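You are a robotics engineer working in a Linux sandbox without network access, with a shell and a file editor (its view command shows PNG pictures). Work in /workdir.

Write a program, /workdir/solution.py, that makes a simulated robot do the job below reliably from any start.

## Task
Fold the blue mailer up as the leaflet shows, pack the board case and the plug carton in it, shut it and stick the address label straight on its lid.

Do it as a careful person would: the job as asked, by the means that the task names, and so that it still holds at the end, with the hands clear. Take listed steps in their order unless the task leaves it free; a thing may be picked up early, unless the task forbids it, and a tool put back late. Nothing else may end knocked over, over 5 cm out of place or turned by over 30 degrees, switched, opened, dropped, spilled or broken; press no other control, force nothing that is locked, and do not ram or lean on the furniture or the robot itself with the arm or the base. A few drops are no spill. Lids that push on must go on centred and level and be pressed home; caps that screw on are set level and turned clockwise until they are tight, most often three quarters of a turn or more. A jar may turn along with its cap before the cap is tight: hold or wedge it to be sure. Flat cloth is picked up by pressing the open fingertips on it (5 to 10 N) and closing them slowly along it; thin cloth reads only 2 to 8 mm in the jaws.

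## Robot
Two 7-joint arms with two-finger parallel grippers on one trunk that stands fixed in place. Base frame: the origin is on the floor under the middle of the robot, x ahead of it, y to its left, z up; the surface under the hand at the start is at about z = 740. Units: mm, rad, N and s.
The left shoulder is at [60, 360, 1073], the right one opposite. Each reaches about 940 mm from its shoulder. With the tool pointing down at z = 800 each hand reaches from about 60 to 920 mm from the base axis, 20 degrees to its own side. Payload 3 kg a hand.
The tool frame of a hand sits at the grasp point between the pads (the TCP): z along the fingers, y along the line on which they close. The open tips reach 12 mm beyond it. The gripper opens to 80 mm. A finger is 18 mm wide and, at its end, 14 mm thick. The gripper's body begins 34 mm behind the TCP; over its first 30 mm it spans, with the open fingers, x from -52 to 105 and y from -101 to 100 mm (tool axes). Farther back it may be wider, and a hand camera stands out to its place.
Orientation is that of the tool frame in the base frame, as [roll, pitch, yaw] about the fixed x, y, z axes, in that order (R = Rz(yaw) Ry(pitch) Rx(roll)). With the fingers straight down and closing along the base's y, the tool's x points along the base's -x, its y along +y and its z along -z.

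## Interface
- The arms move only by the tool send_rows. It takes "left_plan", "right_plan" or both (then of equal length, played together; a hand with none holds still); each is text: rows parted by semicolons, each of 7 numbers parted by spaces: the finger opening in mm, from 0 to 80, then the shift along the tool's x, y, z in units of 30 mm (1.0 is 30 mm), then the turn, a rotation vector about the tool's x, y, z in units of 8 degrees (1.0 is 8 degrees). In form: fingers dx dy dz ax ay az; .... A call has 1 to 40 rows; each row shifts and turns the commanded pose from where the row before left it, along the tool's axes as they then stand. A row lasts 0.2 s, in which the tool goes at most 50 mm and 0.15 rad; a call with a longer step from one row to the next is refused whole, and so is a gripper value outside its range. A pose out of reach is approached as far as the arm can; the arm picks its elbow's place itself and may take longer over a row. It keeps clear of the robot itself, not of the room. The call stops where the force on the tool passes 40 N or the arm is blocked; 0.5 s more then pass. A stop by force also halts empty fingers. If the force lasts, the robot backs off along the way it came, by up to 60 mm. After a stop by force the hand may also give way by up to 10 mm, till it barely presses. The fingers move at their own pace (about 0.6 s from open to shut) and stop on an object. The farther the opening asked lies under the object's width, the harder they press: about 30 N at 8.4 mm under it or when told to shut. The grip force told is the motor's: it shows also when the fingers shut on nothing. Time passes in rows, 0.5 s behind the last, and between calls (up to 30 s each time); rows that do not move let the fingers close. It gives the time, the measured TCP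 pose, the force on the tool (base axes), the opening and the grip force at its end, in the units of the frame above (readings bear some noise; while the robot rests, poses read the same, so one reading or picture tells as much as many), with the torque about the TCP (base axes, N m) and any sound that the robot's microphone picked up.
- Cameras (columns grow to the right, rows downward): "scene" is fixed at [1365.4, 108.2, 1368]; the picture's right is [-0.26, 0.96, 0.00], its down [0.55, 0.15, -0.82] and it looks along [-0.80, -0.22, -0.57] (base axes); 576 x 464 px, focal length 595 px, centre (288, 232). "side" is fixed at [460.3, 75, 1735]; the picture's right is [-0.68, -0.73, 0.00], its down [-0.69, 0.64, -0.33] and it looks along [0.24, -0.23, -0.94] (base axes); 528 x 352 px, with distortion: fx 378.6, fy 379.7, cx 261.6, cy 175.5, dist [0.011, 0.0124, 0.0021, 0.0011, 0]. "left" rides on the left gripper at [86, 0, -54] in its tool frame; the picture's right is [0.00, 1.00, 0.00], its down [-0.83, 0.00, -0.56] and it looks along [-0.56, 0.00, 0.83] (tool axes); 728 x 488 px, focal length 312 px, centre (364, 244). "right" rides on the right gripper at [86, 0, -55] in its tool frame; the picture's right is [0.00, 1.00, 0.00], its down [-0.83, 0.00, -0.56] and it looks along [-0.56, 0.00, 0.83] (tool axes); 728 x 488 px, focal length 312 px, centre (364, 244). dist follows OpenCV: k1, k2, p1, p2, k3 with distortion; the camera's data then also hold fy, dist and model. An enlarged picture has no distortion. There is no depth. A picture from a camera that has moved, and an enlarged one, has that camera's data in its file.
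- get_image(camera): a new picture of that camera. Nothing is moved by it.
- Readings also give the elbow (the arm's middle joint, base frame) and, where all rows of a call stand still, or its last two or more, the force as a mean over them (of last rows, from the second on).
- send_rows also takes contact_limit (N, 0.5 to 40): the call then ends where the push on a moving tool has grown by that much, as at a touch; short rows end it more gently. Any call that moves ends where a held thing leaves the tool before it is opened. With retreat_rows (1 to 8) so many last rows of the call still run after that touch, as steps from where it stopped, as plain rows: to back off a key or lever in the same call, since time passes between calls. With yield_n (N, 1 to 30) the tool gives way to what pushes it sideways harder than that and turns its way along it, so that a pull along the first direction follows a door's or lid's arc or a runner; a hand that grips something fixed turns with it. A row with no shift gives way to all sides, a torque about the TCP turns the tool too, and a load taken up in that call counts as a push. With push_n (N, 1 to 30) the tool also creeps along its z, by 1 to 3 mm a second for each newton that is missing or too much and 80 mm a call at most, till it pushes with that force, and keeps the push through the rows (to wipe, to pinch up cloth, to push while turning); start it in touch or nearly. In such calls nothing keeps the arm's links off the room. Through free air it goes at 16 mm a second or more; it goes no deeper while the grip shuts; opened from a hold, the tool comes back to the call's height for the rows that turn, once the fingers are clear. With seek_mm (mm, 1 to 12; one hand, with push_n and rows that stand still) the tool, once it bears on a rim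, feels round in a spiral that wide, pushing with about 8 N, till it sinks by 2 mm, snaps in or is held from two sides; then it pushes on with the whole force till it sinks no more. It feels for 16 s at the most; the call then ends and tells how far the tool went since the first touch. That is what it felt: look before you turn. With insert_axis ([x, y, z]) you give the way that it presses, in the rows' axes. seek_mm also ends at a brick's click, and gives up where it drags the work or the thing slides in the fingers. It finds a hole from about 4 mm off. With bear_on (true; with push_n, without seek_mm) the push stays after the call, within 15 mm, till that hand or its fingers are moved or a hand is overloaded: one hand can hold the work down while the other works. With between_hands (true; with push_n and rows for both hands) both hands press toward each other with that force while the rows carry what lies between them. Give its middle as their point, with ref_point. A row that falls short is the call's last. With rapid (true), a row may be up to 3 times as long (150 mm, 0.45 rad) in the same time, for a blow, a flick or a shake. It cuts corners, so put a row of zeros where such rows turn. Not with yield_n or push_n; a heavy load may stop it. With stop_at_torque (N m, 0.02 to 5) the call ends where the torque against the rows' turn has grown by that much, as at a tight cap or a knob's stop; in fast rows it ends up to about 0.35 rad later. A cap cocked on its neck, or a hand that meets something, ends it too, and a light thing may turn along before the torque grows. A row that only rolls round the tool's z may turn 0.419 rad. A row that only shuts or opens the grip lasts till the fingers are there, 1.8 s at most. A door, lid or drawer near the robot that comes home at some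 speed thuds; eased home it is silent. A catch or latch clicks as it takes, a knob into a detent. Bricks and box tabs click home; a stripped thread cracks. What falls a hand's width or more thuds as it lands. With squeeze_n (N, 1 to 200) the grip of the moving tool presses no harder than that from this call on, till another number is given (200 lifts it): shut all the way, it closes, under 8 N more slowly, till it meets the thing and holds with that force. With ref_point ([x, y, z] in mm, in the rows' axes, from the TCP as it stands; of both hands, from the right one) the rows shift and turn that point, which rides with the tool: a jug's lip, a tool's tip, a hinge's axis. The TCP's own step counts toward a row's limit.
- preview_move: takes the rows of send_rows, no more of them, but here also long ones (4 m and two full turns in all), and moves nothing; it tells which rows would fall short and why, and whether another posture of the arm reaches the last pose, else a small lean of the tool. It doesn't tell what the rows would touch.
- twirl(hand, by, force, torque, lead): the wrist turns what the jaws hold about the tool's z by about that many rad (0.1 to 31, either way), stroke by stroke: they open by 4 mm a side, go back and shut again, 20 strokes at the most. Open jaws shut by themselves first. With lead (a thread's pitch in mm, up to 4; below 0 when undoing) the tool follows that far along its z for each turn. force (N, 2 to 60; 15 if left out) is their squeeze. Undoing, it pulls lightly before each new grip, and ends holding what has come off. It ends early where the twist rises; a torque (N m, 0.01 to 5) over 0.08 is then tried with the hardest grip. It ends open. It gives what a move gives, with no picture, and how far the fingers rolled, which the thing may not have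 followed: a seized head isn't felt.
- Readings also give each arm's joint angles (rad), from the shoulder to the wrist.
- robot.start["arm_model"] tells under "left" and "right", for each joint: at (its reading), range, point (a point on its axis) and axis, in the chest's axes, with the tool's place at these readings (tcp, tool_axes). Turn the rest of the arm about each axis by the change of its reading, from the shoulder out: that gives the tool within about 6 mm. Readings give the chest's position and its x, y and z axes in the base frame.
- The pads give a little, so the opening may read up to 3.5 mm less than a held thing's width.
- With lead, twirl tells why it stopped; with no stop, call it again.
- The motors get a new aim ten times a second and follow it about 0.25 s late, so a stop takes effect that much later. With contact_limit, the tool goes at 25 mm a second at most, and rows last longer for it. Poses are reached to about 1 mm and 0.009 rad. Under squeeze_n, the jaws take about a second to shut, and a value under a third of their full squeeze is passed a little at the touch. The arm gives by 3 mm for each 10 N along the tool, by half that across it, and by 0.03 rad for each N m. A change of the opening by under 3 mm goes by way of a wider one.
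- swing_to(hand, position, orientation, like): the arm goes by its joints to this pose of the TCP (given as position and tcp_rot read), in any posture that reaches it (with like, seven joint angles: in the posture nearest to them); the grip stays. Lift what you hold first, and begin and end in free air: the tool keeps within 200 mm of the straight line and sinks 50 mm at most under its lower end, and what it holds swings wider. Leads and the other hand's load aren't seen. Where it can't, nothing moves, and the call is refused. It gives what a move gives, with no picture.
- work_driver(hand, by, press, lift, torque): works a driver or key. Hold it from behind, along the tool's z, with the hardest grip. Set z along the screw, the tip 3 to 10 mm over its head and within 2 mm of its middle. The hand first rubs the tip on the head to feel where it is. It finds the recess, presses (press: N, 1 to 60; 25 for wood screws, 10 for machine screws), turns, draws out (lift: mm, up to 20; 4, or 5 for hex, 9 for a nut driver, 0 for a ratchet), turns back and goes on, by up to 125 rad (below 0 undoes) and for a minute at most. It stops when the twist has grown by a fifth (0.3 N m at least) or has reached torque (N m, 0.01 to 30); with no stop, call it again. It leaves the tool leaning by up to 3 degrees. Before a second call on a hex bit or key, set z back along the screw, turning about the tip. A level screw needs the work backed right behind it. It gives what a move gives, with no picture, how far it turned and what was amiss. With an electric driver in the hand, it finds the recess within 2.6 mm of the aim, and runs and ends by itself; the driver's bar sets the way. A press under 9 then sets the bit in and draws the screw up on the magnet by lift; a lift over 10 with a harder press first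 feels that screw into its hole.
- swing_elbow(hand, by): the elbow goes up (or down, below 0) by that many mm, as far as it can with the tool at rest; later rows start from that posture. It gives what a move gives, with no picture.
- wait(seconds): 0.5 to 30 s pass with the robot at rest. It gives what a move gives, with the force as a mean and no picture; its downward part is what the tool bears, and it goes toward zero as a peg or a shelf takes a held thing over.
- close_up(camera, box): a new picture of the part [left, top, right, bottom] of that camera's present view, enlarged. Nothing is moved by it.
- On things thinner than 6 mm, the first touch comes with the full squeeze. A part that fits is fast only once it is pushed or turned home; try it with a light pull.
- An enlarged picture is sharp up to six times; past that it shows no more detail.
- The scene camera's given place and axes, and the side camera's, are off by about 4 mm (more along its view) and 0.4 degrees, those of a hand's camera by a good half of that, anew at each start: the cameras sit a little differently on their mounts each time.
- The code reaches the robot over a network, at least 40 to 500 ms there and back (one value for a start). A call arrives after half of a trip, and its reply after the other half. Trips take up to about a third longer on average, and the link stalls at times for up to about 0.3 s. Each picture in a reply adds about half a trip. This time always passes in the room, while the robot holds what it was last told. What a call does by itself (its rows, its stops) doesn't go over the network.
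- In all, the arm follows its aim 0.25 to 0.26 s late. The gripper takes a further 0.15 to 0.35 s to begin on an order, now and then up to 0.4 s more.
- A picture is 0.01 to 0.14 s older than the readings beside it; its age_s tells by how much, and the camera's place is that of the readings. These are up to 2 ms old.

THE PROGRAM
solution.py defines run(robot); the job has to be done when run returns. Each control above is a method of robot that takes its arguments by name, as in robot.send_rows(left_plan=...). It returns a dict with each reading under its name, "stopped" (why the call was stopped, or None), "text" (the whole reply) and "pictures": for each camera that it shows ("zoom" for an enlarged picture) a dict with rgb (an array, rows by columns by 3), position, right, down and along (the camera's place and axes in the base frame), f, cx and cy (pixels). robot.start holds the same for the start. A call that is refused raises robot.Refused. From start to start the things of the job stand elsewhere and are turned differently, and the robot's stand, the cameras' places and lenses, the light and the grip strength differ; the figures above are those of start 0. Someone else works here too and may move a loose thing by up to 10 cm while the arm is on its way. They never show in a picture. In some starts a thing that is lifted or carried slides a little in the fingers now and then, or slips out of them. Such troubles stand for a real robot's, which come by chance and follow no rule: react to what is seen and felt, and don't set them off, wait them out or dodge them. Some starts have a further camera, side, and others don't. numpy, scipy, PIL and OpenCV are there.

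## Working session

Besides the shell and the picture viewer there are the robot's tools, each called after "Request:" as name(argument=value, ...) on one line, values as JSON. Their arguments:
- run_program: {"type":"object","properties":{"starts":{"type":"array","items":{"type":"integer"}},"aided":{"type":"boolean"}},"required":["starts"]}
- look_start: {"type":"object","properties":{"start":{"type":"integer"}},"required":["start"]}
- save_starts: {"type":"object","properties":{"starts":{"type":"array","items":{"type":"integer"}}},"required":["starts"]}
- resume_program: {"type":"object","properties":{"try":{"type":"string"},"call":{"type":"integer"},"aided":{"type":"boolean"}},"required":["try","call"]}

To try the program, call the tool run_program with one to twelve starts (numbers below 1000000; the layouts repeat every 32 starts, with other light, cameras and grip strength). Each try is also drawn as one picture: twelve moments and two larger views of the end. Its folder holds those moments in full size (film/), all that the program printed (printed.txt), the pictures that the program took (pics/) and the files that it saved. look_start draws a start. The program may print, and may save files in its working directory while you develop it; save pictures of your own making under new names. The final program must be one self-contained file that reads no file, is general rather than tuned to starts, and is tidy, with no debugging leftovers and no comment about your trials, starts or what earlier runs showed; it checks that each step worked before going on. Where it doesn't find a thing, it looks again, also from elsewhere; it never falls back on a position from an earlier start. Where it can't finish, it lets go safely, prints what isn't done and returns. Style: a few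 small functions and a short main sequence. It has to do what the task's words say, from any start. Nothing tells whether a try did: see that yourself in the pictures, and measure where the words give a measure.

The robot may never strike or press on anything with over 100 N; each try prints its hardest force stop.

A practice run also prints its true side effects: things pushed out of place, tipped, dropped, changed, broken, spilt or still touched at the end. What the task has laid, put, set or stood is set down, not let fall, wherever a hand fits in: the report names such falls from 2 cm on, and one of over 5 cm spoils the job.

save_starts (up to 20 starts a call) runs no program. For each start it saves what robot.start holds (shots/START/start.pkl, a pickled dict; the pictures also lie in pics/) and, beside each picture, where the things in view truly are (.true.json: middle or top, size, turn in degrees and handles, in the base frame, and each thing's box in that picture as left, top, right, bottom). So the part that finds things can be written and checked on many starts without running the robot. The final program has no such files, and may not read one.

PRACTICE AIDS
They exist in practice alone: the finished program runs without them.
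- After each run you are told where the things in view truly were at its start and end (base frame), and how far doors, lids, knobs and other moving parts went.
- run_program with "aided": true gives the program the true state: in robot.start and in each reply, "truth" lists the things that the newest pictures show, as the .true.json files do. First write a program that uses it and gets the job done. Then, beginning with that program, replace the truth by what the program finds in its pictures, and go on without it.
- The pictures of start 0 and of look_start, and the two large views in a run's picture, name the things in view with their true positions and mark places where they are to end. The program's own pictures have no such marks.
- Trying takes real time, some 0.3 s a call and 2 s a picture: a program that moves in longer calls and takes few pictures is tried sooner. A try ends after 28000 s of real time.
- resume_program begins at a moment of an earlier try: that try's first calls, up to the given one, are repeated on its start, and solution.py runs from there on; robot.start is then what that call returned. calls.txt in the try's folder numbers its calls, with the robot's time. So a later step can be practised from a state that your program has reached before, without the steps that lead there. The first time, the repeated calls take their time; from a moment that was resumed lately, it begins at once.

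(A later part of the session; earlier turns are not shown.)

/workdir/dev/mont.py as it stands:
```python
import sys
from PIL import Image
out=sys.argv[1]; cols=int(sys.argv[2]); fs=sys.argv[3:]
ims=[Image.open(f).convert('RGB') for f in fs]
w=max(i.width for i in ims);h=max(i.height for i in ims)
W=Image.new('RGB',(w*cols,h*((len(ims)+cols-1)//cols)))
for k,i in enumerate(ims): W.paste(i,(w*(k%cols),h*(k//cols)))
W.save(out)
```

Request:
resume_program(try="039_start0", call=104, aided=true)

```text
start 0: the program ran to its end; ended at 316 s after 29 calls; force stops 0; side effects: ship box front is still touched; picture: runs/041_start0/film.png
truly, at the start (base frame, mm): blue mailer middle [619.0, -42.0, 741.0], turned -171.0 degrees; board case middle [910.0, -261.0, 748.0], turned 99.0 degrees; blue mailer inside top [619.0, -46.0, 743.0], turned -171.0 degrees; plug carton middle [837.0, -142.0, 748.0], turned -177.0 degrees; address label middle [420.0, -212.0, 815.0], turned -172.0 degrees; label feeder middle [425.0, -253.0, 777.0], turned -172.0 degrees; blue mailer right lid wing middle [542.0, -227.0, 741.0], turned to 0.0 degrees (shut 90.0, open 0.0); blue mailer right back ear middle [518.0, -143.0, 741.0], turned to 0.0 degrees (shut 90.0, open 0.0); blue mailer lid middle [644.0, -211.0, 741.0], turned to -0.0 degrees (shut 90.0, open 0.0); blue mailer tuck flap middle [656.0, -291.0, 741.0], turned to -0.0 degrees (shut 90.0, open 0.0); leaflet middle [695.0, -433.0, 873.0], turned 180.0 degrees; blue mailer right wall top middle [465.0, -66.0, 741.0], turned to 0.0 degrees (shut 90.0, open 0.0); blue mailer right inner wall middle [433.0, -71.0, 741.0], turned to 0.0 degrees (shut 90.0, open 0.0); blue mailer back wall middle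 [632.0, -128.0, 741.0], turned to -0.0 degrees (shut 90.0, open 0.0); blue mailer right outer wall middle [497.0, -61.0, 741.0], turned to -0.0 degrees (shut 90.0, open 0.0); blue mailer front wall middle [606.0, 42.0, 741.0], turned to 0.0 degrees (shut 90.0, open 0.0)
truly, at the end (base frame, mm): blue mailer middle [655.0, 13.0, 742.0], turned 90.0 degrees; board case middle [910.0, -261.0, 748.0], turned 99.0 degrees; blue mailer inside top [651.0, 13.0, 743.0], turned 90.0 degrees; plug carton middle [837.0, -142.0, 748.0], turned -177.0 degrees; address label middle [420.0, -212.0, 815.0], turned -172.0 degrees; blue mailer right front ear middle [716.0, 127.0, 770.0], turned to -10.4 degrees (shut 90.0, open 0.0); blue mailer left wall top middle [656.0, -77.0, 800.0], turned to 93.5 degrees (shut 90.0, open 0.0); blue mailer front wall middle [712.0, 13.0, 771.0], turned to 90.3 degrees (shut 90.0, open 0.0); blue mailer left inner wall middle [656.0, -74.0, 771.0], turned to 85.7 degrees (shut 90.0, open 0.0); blue mailer left outer wall middle [656.0, -81.0, 771.0], turned to 89.5 degrees (shut 90.0, open 0.0); blue mailer lid middle [591.0, 13.0, 855.0], turned to -0.0 degrees (shut 90.0, open 0.0); blue mailer left back ear middle [622.0, -78.0, 771.0], turned to 89.5 degrees (shut 90.0, open 0.0); blue mailer left front ear middle [687.0, -77.0, 770.0], turned to 89.5 degrees (shut 90.0, open 0.0); blue mailer left lid wing middle [592.0, -91.0, 856.0], turned to 0.0 degrees (shut 90.0, open 0.0); blue mailer right outer wall middle [655.0, 136.0, 742.0], turned to 0.7 degrees (shut 90.0, open 0.0); blue mailer back wall middle [597.0, 12.0, 771.0], turned to 86.2 degrees (shut 90.0, open 0.0)
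truly, parts that move: blue mailer right lid wing turns from 90 (shut) to 0 (open) degrees: 0 at the start, 0 to 0 on the way, 0 at the end; blue mailer right back ear turns from 90 (shut) to 0 (open) degrees: 0 at the start, 0 to 0 on the way, 0 at the end; blue mailer lid turns from 90 (shut) to 0 (open) degrees: -0 at the start, -0 to -0 on the way, -0 at the end; blue mailer tuck flap turns from 90 (shut) to 0 (open) degrees: -0 at the start, -0 to -0 on the way, -0 at the end; blue mailer right wall top turns from 90 (shut) to 0 (open) degrees: 0 at the start, -0.1 to 0 on the way, -0.1 at the end; blue mailer right inner wall turns from 90 (shut) to 0 (open) degrees: 0 at the start, 0 to 0 on the way, 0 at the end; blue mailer back wall turns from 90 (shut) to 0 (open) degrees: -0 at the start, -0 to 86.2 on the way, 86.2 at the end; blue mailer right outer wall turns from 90 (shut) to 0 (open) degrees: -0 at the start, -0 to 0.8 on the way, 0.7 at the end
```

```bash
cd /workdir && ./lg 200| sed 's/q\[[^]]*\]//; s/C\[[^ ]*//g; s/M\[[^ ]*//' | grep -v peek; python3 dev/mont.py dev/a.png 2 $(ls $(ls -d runs/* | tail -1)/pics/*zoom*.png | tail -4)
```

```text
#1 t278 fl[0 -1 5] R[84.7 6. 33.5] g24 f[-0.6 1.8 1.2] B=86 F=90 Il=67 Ol=89 Tl=93 L[420,-212,815]/8/0   ebl=89 efl=90 efr=-10    ODD {"right
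#2 t279 fl[0 0 4] R[85.6 6.2 33.5] g20 f[-1.9 0.6 2.9] Il=77 Tl=87   ODD {"right joints allow a turn about the tool's z of": [5.061, -1.047]}
#3 t281 fl[0 0 6] R[87.3 5.8 33.8] g16 f[-3.9 -0.3 2.5] Il=90 Tl=79   ODD {"right joints allow a turn about the tool's z of": [5.236, -1.047]}
#4 t283 fl[2 -1 5] R[87.7 5.1 33.8] g14 f[-4.7 1.8 2.6] Il=98 Tl=74   ODD {"right joints allow a turn about the tool's z of": [5.236, -1.222]}
#5 t285 fl[2 -2 6] R[88.5 4.8 34. ] g12 f[-5.2 0. 2.1] Il=112 Tl=68    ODD {"right joints allow a turn about the tool's z of": [5.236, -1.222]}
#6 t287 fl[3 -2 4] R[90.9 4.8 33.3] g9 f[-0.7 0.1 1.6] Il=101 Tl=79   ODD {"right joints allow a turn about the tool's z of": [5.236, -1.047]}
#7 t290 fl[3 -2 6] R[91. 4.7 33.4] g40 f[-0.5 0.3 0.1]    ODD {"right joints allow a turn about the tool's z of": [5.236, -1.047]}
#8 t291 fl[3 0 5] R[91.5 17.9 109.8] g40 f[-0.6 0.5 -0.5]    ODD {"right joints allow a turn about the tool's z of": [5.061, -1.047]}
#9 t293 fl[2 -1 6] R[46.3 -5.7 85. ] g80 f[0.3 0.4 -0.8]    ODD {"right joints allow a turn about the tool's z of": [5.236, -1.222]}
B=86 F=90 Il=100 Ol=90 Or=1 Tl=80 ebl=90 efl=90 efr=-10
#14 t297 fl[2 -1 5] R[86. 4.5 70.2] g0 f[-0.5 0. 0.3]    ODD {"right joints allow a turn about the tool's z of": [5.236, -1.047]}
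#15 t298 fl[2 -1 4] R[86.4 3.5 66.4] g0 f[0.6 -2.5 4.5] Il=98   heard: click, click ODD {"right joints allow a turn about the tool's z of": [5.236, -1.047], 'heard': 'click, click'}
#16 t300 fl[1 -1 4] R[86.4 3.6 66.4] g0 f[-0.2 -2.7 6.5]    ODD {"right joints allow a turn about the tool's z of": [5.236, -1.047]}
#17 t302 fl[2 0 5] R[85.4 3.8 66.1] g0 f[0.5 -4.5 8.6]    ODD {"right joints allow a turn about the tool's z of": [5.236, -1.047]}
#18 t303 fl[2 0 5] R[85.2 3.9 65.7] g0 f[0.8 -5.7 13.3] Il=94 Tl=85   ODD {"right joints allow a turn about the tool's z of": [5.236, -1.047]}
#19 t304 fl[1 0 4] R[85.3 4.5 65.6] g0 f[-1.1 -7.2 15.3] Tl=88   ODD {"right joints allow a turn about the tool's z of": [5.236, -1.047]}
#20 t306 fl[1 -1 4] R[85.1 4.7 65.2] g0 f[-0.1 -7.6 19. ] Il=90 Tl=91   ODD {"right joints allow a turn about the tool's z of": [5.236, -1.047]}
#21 t308 fl[1 0 5] R[85.1 4.6 64.8] g0 f[2.2 -8.6 19.9] Il=87 Tl=94    ODD {"right joints allow a turn about the tool's z of": [5.236, -1.047]}
#22 t309 fl[2 2 4] R[85. 4.8 64.7] g0 f[3.8 -10.9 24.7]    ODD {"right joints allow a turn about the tool's z of": [5.236, -1.047]}
#23 t311 fl[1 1 4] R[85. 5. 64.6] g0 f[2.7 -13.4 28.4]    ODD {"right joints allow a turn about the tool's z of": [5.236, -1.047]}
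#24 t312 fl[2 2 4] R[85. 4.8 64.5] g0 f[5.6 -14.4 33.7]    ODD {"right joints allow a turn about the tool's z of": [5.236, -1.047]}
#25 t315 fl[2 -1 6] R[44.7 -5.3 85.3] g80 f[0.1 -0.1 -0.1]    ODD {"right joints allow a turn about the tool's z of": [5.236, -1.222]}
B=86 F=90 Il=86 Ol=90 Or=1 Tl=94 ebl=90 efl=90 efr=-10
```

View /workdir/dev/a.png

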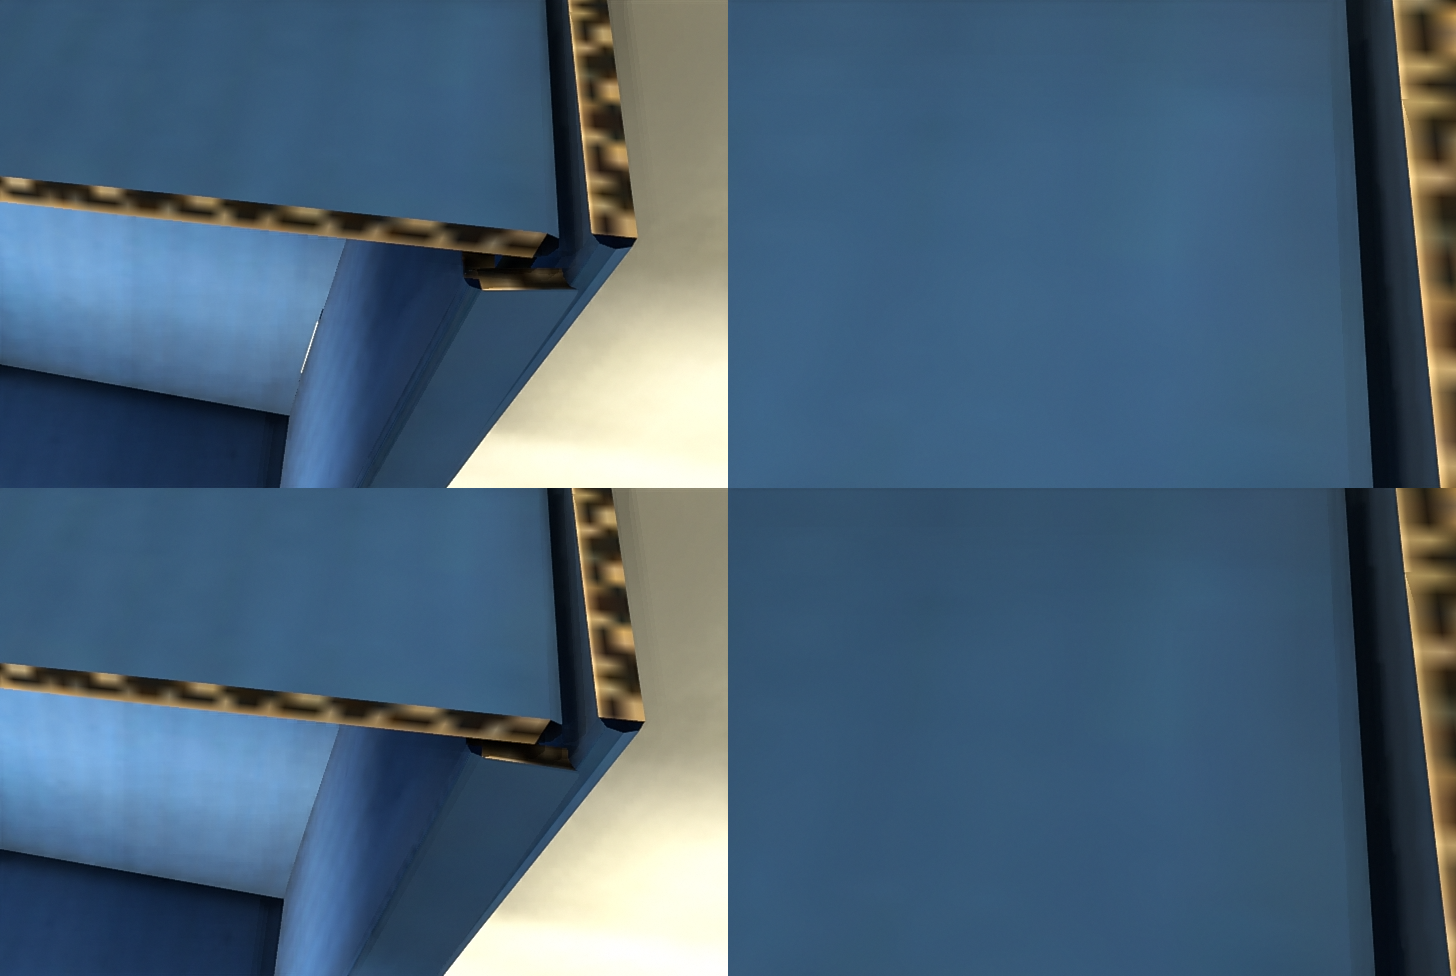

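```bash
cd /workdir && cat dev/core.py
```

```text
import re

import numpy as np
from scipy.spatial.transform import Rotation

HANDS = ('left', 'right')
SHOULDER = {'left': np.array([60., 360, 1073]), 'right': np.array([60., -360, 1073])}
TIP = 12.0          # the fingertips reach this far beyond the TCP
FINGER = 14.0       # thickness of a finger
GIVE = np.array([.2, .2, .3])      # mm that an arm gives for each newton


class Trouble(Exception):
    """A step did not work."""


def vec(*a):
    return np.array(a, float)


def sin(a):
    return np.sin(np.radians(a))


def cos(a):
    return np.cos(np.radians(a))


def rot(axis, a):
    return Rotation.from_euler(axis, a, degrees=True).as_matrix()


def tool(heading, lean=0, side=0):
    """Fingers down, camera toward heading; the top leans toward the camera and to its right."""
    return rot('z', heading) @ rot('y', lean) @ rot('x', side) @ np.diag([1., -1, -1])


def split(hand, p, R):
    """Heading (in the wrist's range, so that it can be interpolated) and tilt of a tool pose."""
    axis = np.cross([0, 0, 1], -R[:, 2])
    tilt = axis / (np.linalg.norm(axis) + 1e-12) * np.arctan2(np.linalg.norm(axis), -R[2, 2])
    x = Rotation.from_rotvec(-tilt).apply(R[:, 0])
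    back = SHOULDER[hand] - (p - 220 * R[:, 2])
    low = np.degrees(np.arctan2(back[1], back[0])) % 360 - (225 if hand == 'left' else 135)
    return (np.degrees(np.arctan2(x[1], x[0])) - low) % 360 + low, tilt


class Frame:
    """A frame on the table. With side -1 its x is mirrored, so that one routine serves both ends of the box."""

    def __init__(self, origin, yaw, side=1):
        self.o, self.yaw, self.side = vec(*origin), yaw, side
        self.R = rot('z', yaw) * vec(side, 1, 1)

    def mirrored(self, side):
        return Frame(self.o, self.yaw, side)

    def tool_out(self, R):
        return self.R @ R * vec(1, self.side, 1)

    def tool_into(self, R):
        return self.R.T @ R * vec(1, self.side, 1)

    def out(self, p):
        return self.o + np.asarray(p, float) @ self.R.T

    def into(self, p):
        return (np.asarray(p, float) - self.o) @ self.R


class Arms:
    """Both arms. A pose is (point midway between the fingertips, orientation, opening) in self.frame."""

    def __init__(self, robot):
        self.robot = robot
        self.frame = Frame((0, 0, 0), 0)
        self.now = robot.start if 'left_position' in robot.start else robot.wait(seconds=0.5)
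        self.aim = {h: (*self.measured(h), self.now[h + '_grip_width']) for h in HANDS}

    def measured(self, hand):
        R = Rotation.from_euler('xyz', self.now[hand + '_tcp_rot']).as_matrix()
        return vec(*self.now[hand + '_position']) + TIP * R[:, 2], R

    def tip(self, hand):
        return self.frame.into(self.measured(hand)[0])

    def goal(self, hand):
        return self.frame.into(self.aim[hand][0])

    def facing(self, hand):
        return self.frame.tool_into(self.aim[hand][1])

    def force(self, hand):
        return vec(*self.now[hand + '_wrist_force']) @ self.frame.R

    def width(self, hand):
        return self.now[hand + '_grip_width']

    def absolute(self, hand, way):
        """The way's poses in the base frame; what a pose leaves out stays as it was."""
        poses = [self.aim[hand]]
        for p, R, g in ((*w, None, None, None)[:3] for w in way):
            p0, R0, g0 = poses[-1]
            poses.append((p0 if p is None else self.frame.out(p), R0 if R is None else self.frame.tool_out(R),
                          g0 if g is None else g))
        return poses[1:]

    def steps(self, hand, way, step, turn):
        out = []
        for (p0, R0, _), (p, R, g) in zip([self.aim[hand]] + way, way):
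            (h0, t0), (h1, t1) = split(hand, p0, R0), split(hand, p, R)
            swing = abs(h1 - h0) + np.degrees(np.linalg.norm(t1 - t0))
            n = int(max(np.linalg.norm(p - p0) / step, swing / turn)) + 1
            for k in np.arange(1, n + 1) / n:
                Q = Rotation.from_rotvec(t0 + k * (t1 - t0)).as_matrix() @ tool(h0 + k * (h1 - h0))
                out.append((p0 + k * (p - p0), Q, g))
        return out

    def plan(self, hand, poses):
        rows = []
        for (p0, R0, _), (p, R, g) in zip([self.aim[hand]] + poses, poses):
            shift = R0.T @ (p - TIP * R[:, 2] - p0 + TIP * R0[:, 2]) / 30
            turn = Rotation.from_matrix(R0.T @ R).as_rotvec(degrees=True) / 8
            rows.append(' '.join(f'{x:.5f}' for x in (np.clip(g, 0, 80), *shift, *turn)))
        return ';'.join(rows)

    def play(self, ways, step, turn, retries, options):
        poses = {h: self.steps(h, way, step, turn) for h, way in ways.items()}
        n = max(map(len, poses.values()))
        poses = {h: (p + p[-1:] * n)[:n] for h, p in poses.items()}
        for i in range(0, n, 40):
            idle = {h: [self.aim[h]] * 3 for h in HANDS if h not in ways}
            rows = {h + '_plan': self.plan(h, p[i:i + 40]) for h, p in poses.items()}
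            self.now = self.robot.send_rows(**rows, **options)
            self.aim.update({h: p[i:i + 40][-1] for h, p in poses.items()})
            stopped = self.now['stopped']
            for h in HANDS:
                if stopped or h + ' hand out of reach' in self.now['text']:
                    self.aim[h] = (*self.measured(h), self.aim[h][2])
            if stopped:
                for h, way in idle.items():
                    if np.linalg.norm(way[0][0] - self.aim[h][0]) > 1.5:
                        self.play({h: way}, 4, turn, retries - 1, {})
                if 'contact_limit' in options and 'limit at 40' not in stopped:
                    return True
                retries -= .3 if 'left the tool' in stopped else 1
                if retries < 0:
                    raise Trouble('an arm is held up: ' + stopped)
                row = i + int((re.findall(r'row (\d+)', stopped) or [1])[0]) - 1
                rest = {h: p[min(row, n - 1):] + p[-1:] for h, p in poses.items()}
                return self.play(rest, min(step, 10), turn, retries, options)
        return False

    def move(self, ways, step=40, turn=8, retries=2, **options):
        """Takes each hand through its list of poses; tells whether a touch ended the move.
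        A stop by force slackens both arms, so the idle hand takes up its hold again before the move goes on."""
        return self.play({h: self.absolute(h, way) for h, way in ways.items()}, step, turn, retries, options)

    def go(self, hand, *way, **options):
        return self.move({hand: way}, **options)

    def bear(self, hand, force, axes=(1, 1, 1), tries=4, tolerance=2.0):
        """Shifts the hand's aim until it feels that force along the given axes."""
        for _ in range(tries):
            excess = (self.force(hand) - force) * axes
            if np.linalg.norm(excess) < tolerance:
                return True
            self.go(hand, (self.goal(hand) + excess * GIVE,), (), ())
        return False
```

```bash
cd /workdir && cat dev/job.py && cat dev/dbg.py && cat dev/e2.py && cat dev/e3.py && cat mk lg
```

```text
HINGE_X, HINGE_Y, HINGE_Z = 93.3, 56.3, 1.5
UP = vec(0, 0, 1)
STILL = ((),) * 3


def stand(arms, hand):
    """Lowers the fingertips until they just touch the table."""
    arms.go(hand, ((*arms.goal(hand)[:2], 0.5),), *STILL, step=3)
    arms.bear(hand, 3 * UP, axes=UP, tolerance=1.6, tries=6)
    arms.go(hand, (arms.goal(hand) + (arms.force(hand)[2] - .5) * GIVE * UP,))


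def press(arms, hand, height, force):
    arms.go(hand, ((*arms.goal(hand)[:2], height - 1 - force * GIVE[2]),), *STILL, step=4)
    arms.bear(hand, force * UP, axes=(.6, .6, 1), tolerance=3)


def nudge(arms, hand, out, push):
    """Creeps inward until an edge pushes back, apart from the drag of the table under the fingertips."""
    for _ in range(10):
        f = arms.force(hand)
        missing = push + np.clip(f[2], 0, 4) - f @ out
        if missing < 1:
            return True
        arms.go(hand, (arms.goal(hand) - .5 * missing * out + max(0, f[2] - 1.5) * GIVE * UP,), (), ())
    return False


def lift_edge(arms, hand, out, radius, push, angle, lean=0.0):
    """Raises a flat panel by rubbing its edge upward. The hand stands on the table 5 mm outside the edge.
    The first stroke only leaves the edge standing clear of the table; the second takes it higher up the finger."""
    foot, R = arms.goal(hand), arms.facing(hand)

    def arc(rest, a, slack=0.0):
        tip = Rotation.from_rotvec(np.cross(UP, out) * lean * max(0, a - 15), degrees=True).as_matrix()
        turn = radius * ((cos(a) - cos(rest)) * out + (sin(a) - sin(rest)) * UP)
        return corner + turn + FINGER * tip @ out + slack * out, tip @ R
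    for rest, top in ((0, 29), (4, angle)):
        arms.go(hand, (foot - 6 * out,), *STILL, step=3)
        nudge(arms, hand, out, push)
        corner = arms.goal(hand) - FINGER * out
        arms.go(hand, *[arc(rest, a) for a in np.linspace(rest, top, int(top / 4))], step=12)
        if not rest:
            arms.go(hand, *[arc(0, 29 - 3 * k, k) for k in range(1, 8)], (foot + 3 * UP + 3 * out, R), (foot,), step=12)


def crease_back(arms, holder, worker):
    arms.move({worker: [((55, 134, 60), tool(180, 0, 2), 0), ((55, 134, 8),), *STILL],
               holder: [((-20, -74, 60), tool(-90, 22), 60), ((-20, -74, 12),), *STILL]})
    stand(arms, worker)
    press(arms, holder, 5.5, 14)
    lift_edge(arms, worker, vec(0, 1, 0), 170.8, 5, 84, lean=.4)
    arms.go(worker, ((55, 60, 150),), ((55, 140, 120),), ((55, 150, 60), tool(180, 0, 35)))


def raise_front(arms, holder, worker):
    def finger(y, z):
        return vec(54, y, z) + FINGER * vec(0, cos(35), -sin(35)), tool(180, 0, 35)

    def behind(a):
        r = np.interp(a, (45, 110, 150), (52, 45, 43))
        return finger(HINGE_Y + r * cos(a), HINGE_Z + r * sin(a))
    arms.move({holder: [((-20, -80, 30),), ((10, -80, 100), tool(-90, 14), 76), ((10, 8, 100),), ((10, 8, 56),)],
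               worker: [finger(130, 52), finger(92, 50)]}, step=20)
    arms.move({holder: [((10, 10, 26),), ((10, 12, 10),), *STILL], worker: [finger(92, 42), behind(44)]}, step=4)
    press(arms, holder, 4.5, 18)
    arms.go(worker, *[behind(a) for a in range(50, 96, 5)], (), behind(70), behind(44), step=6)
    arms.go(holder, ((10, 12, 12),), ((10, -32, 12), tool(-90, 8)), *STILL, step=10)
    press(arms, holder, 4, 20)
    arms.go(worker, *[behind(a) for a in range(50, 156, 5)], *STILL, step=6)
    arms.robot.wait(seconds=20)
    arms.go(worker, *[behind(a) for a in range(140, 59, -10)], ((54, 125, 90),))
    arms.go(holder, ((10, -28, 30), tool(-90)), ((10, -28, 200),), ((0, -200, 260),))


def pinch_front(arms, hand, x, lean, z):
    R = tool(180, lean)
    arms.go(hand, ((x - 66 * sin(lean), 60, z + 66), R, 40), ((x, 59, z),), *STILL)
    arms.go(hand, ((x, HINGE_Y, z), R, 0), *STILL)


def let_go(arms, hand):
    """Opens the fingers and draws them back along the tool."""
    arms.go(hand, (None, None, 36), *STILL)
    arms.go(hand, (arms.goal(hand) - 70 * arms.facing(hand)[:, 2],))


def raise_back(arms, holder, worker):
    """The holder presses on a side panel while the worker swings the lid, and with it the back wall, forward."""
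    def behind(a):
        R = tool(-90, np.interp(a, (40, 90, 125, 160), (0, 42, 42, 22)))
        r = np.interp(a, (40, 90, 125, 150), (219, 194, 74, 66))
        touch = vec(-20, -HINGE_Y - r * cos(a), HINGE_Z + r * sin(a))
        return touch + 10 * R[:, 0] + np.interp(a, (40, 90), (26, 0)) * R[:, 2], R
    arms.move({holder: [((-196, 40, 150), tool(190, -3, 19), 0), ((-196, 18, 16),), *STILL],
               worker: [((-20, -262, 200), tool(-90), 0), ((-20, -266, 76),)]})
    press(arms, holder, 8, 18)
    arms.go(worker, *[behind(a) for a in np.linspace(28, 90, 12)], step=20)
    arms.go(worker, *[behind(a) for a in np.linspace(92, 125, 8)], step=20)
    arms.go(worker, *[behind(a) for a in range(128, 150, 3)], *STILL)
    for a in (152, 155, 158, 161, 164):
        arms.go(worker, behind(a), *STILL)
        if arms.force(worker)[2] > 25:
            break
    arms.robot.wait(seconds=25)
    arms.go(worker, *[behind(a) for a in np.linspace(150, 110, 6)], ((-20, -140, 150),), ((-20, -200, 270), tool(-90)), step=25)
    arms.go(holder, ((-196, 24, 60),), ((-170, 70, 120), tool(180)))


def slide(arms, hand, target):
    """Slides the box, held by its front wall, to the target frame."""
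    p, R = arms.goal(hand), arms.facing(hand)
    start, way = arms.frame, []
    for k in np.linspace(0, 1, 10):
        f = Frame(start.o + k * (target.o - start.o), start.yaw + k * (target.yaw - start.yaw))
        way.append((target.into(f.out(p)), target.R.T @ f.R @ R))
    arms.frame = target
    arms.go(hand, *way, *STILL, step=15, turn=5)


def fold_ears(arms, hand):
    back = [((125, -34, 30), tool(-5, 31, -7), 78), ((125, -17, 33), tool(5, 35, 0), 78), ((116, -9, 35), tool(25, 31, 5), 68),
            ((102, -2, 35), tool(41, 26, 14), 59), ((83, 2, 32), tool(57, 22, 21), 52),
            ((60, -2, 31), tool(73, 23, 23), 48), ((44, -11, 31), tool(84, 24, 24), 48),
            ((31, -25, 30), tool(94, 25, 25), 48)]
    arms.go(hand, ((190, -100, 150), tool(0, 33, -12), 0), ((170, -114, 50),), ((118, -114, 40),), *STILL, step=25)
    arms.go(hand, (None, None, 80), *STILL, ((118, -102, 40),), *STILL, step=5)
    arms.go(hand, ((170, -110, 46),), ((185, -70, 90),), ((170, -36, 50), *back[0][1:]), ((155, -36, 34),), *STILL, step=20)
    arms.go(hand, back[0], *STILL, step=10)
    for b in back[1:]:
        arms.go(hand, b, (), (), step=8, turn=5)
    arms.robot.wait(seconds=4)
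    arms.go(hand, *back[-2:3:-1], ((105, 0, 45),), ((135, 10, 110),), ((165, 85, 90), tool(90, 20), 80), step=15)

    def front(a):
        return vec(90 + 47 + 36 * cos(a), HINGE_Y - 36 * sin(a), 30),
    arms.go(hand, front(-60), *STILL)
    arms.go(hand, *[front(a) for a in range(-40, 121, 10)], *STILL, step=5)
    arms.robot.wait(seconds=4)
    arms.go(hand, *[front(a) for a in range(110, 20, -15)], ((175, 30, 90),))


def raise_side(arms, holder, worker):
    """The holder tips the box, so that the worker gets a finger under the side panel's edge and swings it up."""
    def corner(x, z, side, lean=0, g=0):
        R = tool(90, lean, side)
        return vec(x, 6, z) + (FINGER + g / 2) * R[:, 1], R, g
    p, R = arms.goal(holder), arms.facing(holder)
    pivot, tip = vec(-110, 0, 0), rot('y', -9)
    arms.move({holder: [(pivot + tip @ (arms.tip(holder) - pivot), tip @ R)]}, turn=3)
    arms.move({worker: [corner(222, 110, 22), corner(220, 28, 22), *STILL]})
    arms.go(worker, corner(204, 28, 22), *STILL, step=5)
    arms.move({holder: [(p, R)], worker: [corner(195, 28, 22)]}, step=3, turn=3)
    arms.go(worker, corner(184, 46, 24), corner(171, 60, 26), corner(158, 70, 26), *STILL, step=6)
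    arms.go(worker, corner(136, 80, 26), corner(115, 85, 25), corner(93, 88, 22), *STILL, step=6)
    arms.go(worker, corner(72, 95, 18, 10, 35), corner(52, 88, 15, 15, 70), *STILL, step=5)
    arms.go(worker, corner(42, 76, 14, 20, 70), corner(38, 66, 12, 23, 70), *STILL, step=5)


def lock_side(arms, hand):
    arms.go(hand, ((88, 6, 47), tool(90, 23, 8)), *STILL, step=4)
    for x, z, side, g in ((77, 47, 4, 46), (80, 39, 0, 37), (83, 34, 0, 28), (87.5, 32, 0, 18), (90.5, 31, 0, 11)):
        arms.go(hand, ((x, 6, z), tool(90, 23, side), g), *STILL, step=4)
    for z in range(28, 15, -2):
        arms.go(hand, ((90.5, 6, z),), *STILL)
        if arms.force(hand)[2] > 16:
            break
    arms.go(hand, (None, None, 0), *STILL)
    arms.go(hand, (None, None, 30), *STILL)
    arms.go(hand, ((90, 30, 100),), ((200, 30, 200),))

# ---------------------------------------------------------------- development only
import sys, time, pickle, json
np.set_printoptions(precision=1,suppress=True,linewidth=200)
LOG=open('log.txt','w')
def log(*a): print(*a,file=LOG,flush=True)
SHORT={'front wall':'F','back wall':'B','lid':'L','tuck flap':'T','left lid wing':'wl','right lid wing':'wr','left back ear':'ebl','right back ear':'ebr','left front ear':'efl','right front ear':'efr','left outer wall':'Ol','right outer wall':'Or','left wall top':'Tl','right wall top':'Tr','left inner wall':'Il','right inner wall':'Ir'}
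TRUE={}
RANGE=np.array([[-2.86,2.86],[-1.73,1.73],[-2.86,2.86],[0.105,3.04],[-2.86,2.86],[-0.576,3.124],[-3.648,2.077]])
class Spy:
    def __init__(s,robot):
        s.robot=robot; s.start=robot.start; s.Refused=robot.Refused; s.n=0; s.arms=None; s.last={}; s.eat(robot.start)
    def eat(s,r):
        for t in r.get('truth') or []: TRUE[SHORT.get(t['name'].replace('blue mailer ',''),t['name'])]=t
    def truth(s,full=False):
        o=[]
        for n,t in sorted(TRUE.items()):
            if n in SHORT.values():
                v=f"{t['now']:.0f}".replace('-0','0')
                if (full and v!='0') or abs(float(v)-float(s.last.get(n,0)))>1: o.append(f'{n}={v}'); s.last[n]=v
            elif n in('blue mailer','board case','plug carton','address label'):
                v=f"{[int(x) for x in t['centre']]}/{(t['yaw']+360)%360-180:.0f}/{t['tilt']}".replace(' ','')
                if v!=s.last.get(n): o.append(n.split()[1][0].upper()+v); s.last[n]=v
        return ' '.join(o)
    def __getattr__(s,name):
        def call(**k):
            f=sys._getframe(1); tags=[]
            while f and f.f_code.co_name!='run' and len(tags)<9:
                if f.f_code.co_name not in('move','play','go','<lambda>','<listcomp>','<dictcomp>'): tags.append(f.f_code.co_name)
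                f=f.f_back
            r=getattr(s.robot,name)(**k); s.n+=1; s.eat(r); a=s.arms
            t=f"#{s.n} {'<'.join(tags[:2])} "
            if name=='send_rows' and a:
                a.now=r; t+=f"t{r['time']:.0f} "
                for h in HANDS:
                    if h+'_plan' in k: t+=f"{h[0].upper()}{a.tip(h)} g{a.width(h):.0f} f{a.force(h)} "
                    elif np.linalg.norm(a.force(h))>2.5: t+=f"f{h[0]}{np.round(a.force(h)).astype(int)} "
                for h in HANDS:
                    q=np.array(r[h+'_joint angles']); m=np.minimum(q-RANGE[:,0],RANGE[:,1]-q)
                    if h+'_plan' in k and (m.min()<.25 or q[5]<.15 or abs(q[4])>1.5): t+=f"q{np.round(q,1)} "
                extra=[l for l in r['text'].split('\n') if not l.startswith(('time','left_','right_','chest','left joints','right joints')) and l!=r['stopped']]
                t=' '.join(t.split()).replace('[ ','[')+' '+s.truth()+' '+(r['stopped'] or '')+' '+' | '.join(extra)[:200]
            else: t+=name+' '+str(k.get('camera',''))+' '+s.truth()
            odd=[k_ for k_ in r if not k_.startswith(('left_','right_','chest')) and k_ not in('time','text','stopped','pictures','truth')]
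            log(t+(' ODD '+str({k_:r[k_] for k_ in odd})[:150] if odd else '')); return r
        return call
def begin(robot):
    spy=Spy(robot); a=Arms(spy); spy.arms=a
    if 'blue mailer' not in TRUE: spy.get_image(camera='scene')
    if 'blue mailer' in TRUE: a.frame=true_frame()
    return a
def true_frame():
    t=TRUE['blue mailer']; return Frame((*t['centre'][:2],740),(t['yaw']+360)%360-180)
def ang(k): return TRUE[k]['now']
def snap(a,cam='scene',size=200,at=(0,0,40)):
    """enlarged picture around a point of the box frame"""
    if cam in HANDS: return a.robot.get_image(camera=cam)
    c=CAMS.get(cam) or a.robot.get_image(camera=cam)['pictures'][cam]; CAMS[cam]=c
    d=a.frame.out(at)-c['position']; z=d@c['along']; u=c['cx']+c['f']*(d@c['right'])/z; v=c['cy']+c['f']*(d@c['down'])/z; w=size*c['f']/z
    H,W=c['rgb'].shape[:2]
    return a.robot.close_up(camera=cam,box=[int(max(0,u-w)),int(max(0,v-.8*w)),int(min(W,u+w)),int(min(H,v+.8*w))])
CAMS={}
def sync(a):
    a.robot.get_image(camera='side'); a.robot.get_image(camera='scene'); a.frame=true_frame().mirrored(a.frame.side); log(a.robot.truth(True))

def peek(a,hand,p,size=25):
    """zoom of a hand camera on a box-frame point"""
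    c=a.robot.get_image(camera=hand)['pictures'][hand]
    d=a.frame.out(p)-c['position']; z=d@c['along']; u=c['cx']+c['f']*(d@c['right'])/z; v=c['cy']+c['f']*(d@c['down'])/z; w=size*c['f']/z
    return a.robot.close_up(camera=hand,box=[int(max(0,u-w)),int(max(0,v-.67*w)),int(min(728,u+w)),int(min(488,v+.67*w))])
def run(robot):
    a=begin(robot); a.frame=Frame((618.7,-42.3,740),8.6)
    a.robot.get_image(camera='side')
    crease_back(a,'right','left')
    raise_front(a,'right','left')
    sync(a)
    raise_back(a,'left','right')
    sync(a)
    pinch_front(a,'left',-68,18,34)
    if a.width('left')<1.5: return
    slide(a,'left',Frame((575,5,740),a.frame.yaw-25))
    slide(a,'left',Frame((580,5,740),-90))
    slide(a,'left',Frame((655,8,740),-90))
    let_go(a,'left'); sync(a); pinch_front(a,'left',-60,28,35); a.bear('left',8*UP)
    sync(a)
    fold_ears(a,'right')
    sync(a)
    raise_side(a,'left','right')
    lock_side(a,'right')
    sync(a)
    snap(a,size=200,at=(80,0,50))
def run(robot):
    a=arms=begin(robot); hand='right'; a.frame=Frame((655,12.5,740),-90)
    a.aim['left']=(a.aim['left'][0]-vec(0,0,1.5),a.aim['left'][1],0)
    for x,z,side,g in((84,33,-6,24),(86,33,-6,17),(87,33,0,14),(88,33,6,11),(89,33,12,6),(90,33,0,6)):
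        arms.go(hand, ((x, 6, z), tool(90,23,side), g), *STILL,turn=3)
    arms.go(hand, (None, None, 40), *STILL)
    arms.go(hand,((90, 20, 110),))
    arms.go(hand,((45,-5,85),tool(90,25,20),80),*STILL)
    peek(a,hand,(86,0,4),60)
    peek(a,hand,(86,30,4),22)
    log(a.robot.truth(True))
    # press on the top with the closed fingertips
    arms.go(hand,((110,10,110),tool(90,23),0),((86,6,72),),*STILL)
    for z in range(66,45,-2):
        arms.go(hand,((86,6,z),),*STILL)
        if a.force(hand)[2]>30: break
    arms.go(hand,((90,10,110),),((45,-5,85),tool(90,25,20),80),*STILL)
    peek(a,hand,(86,0,4),60)
    peek(a,hand,(86,30,4),22)
    log(a.robot.truth(True))
#!/bin/bash
cd /workdir; cat dev/core.py dev/job.py dev/dbg.py dev/$1.py > solution.py; python3 -m py_compile solution.py
#!/bin/bash
cat $(ls -d /workdir/runs/* | tail -1)/log.txt | sed 's/the force on the tool changed by as much.*/touch/; s/stops so far.*//' | cut -c1-${1:-200}
```

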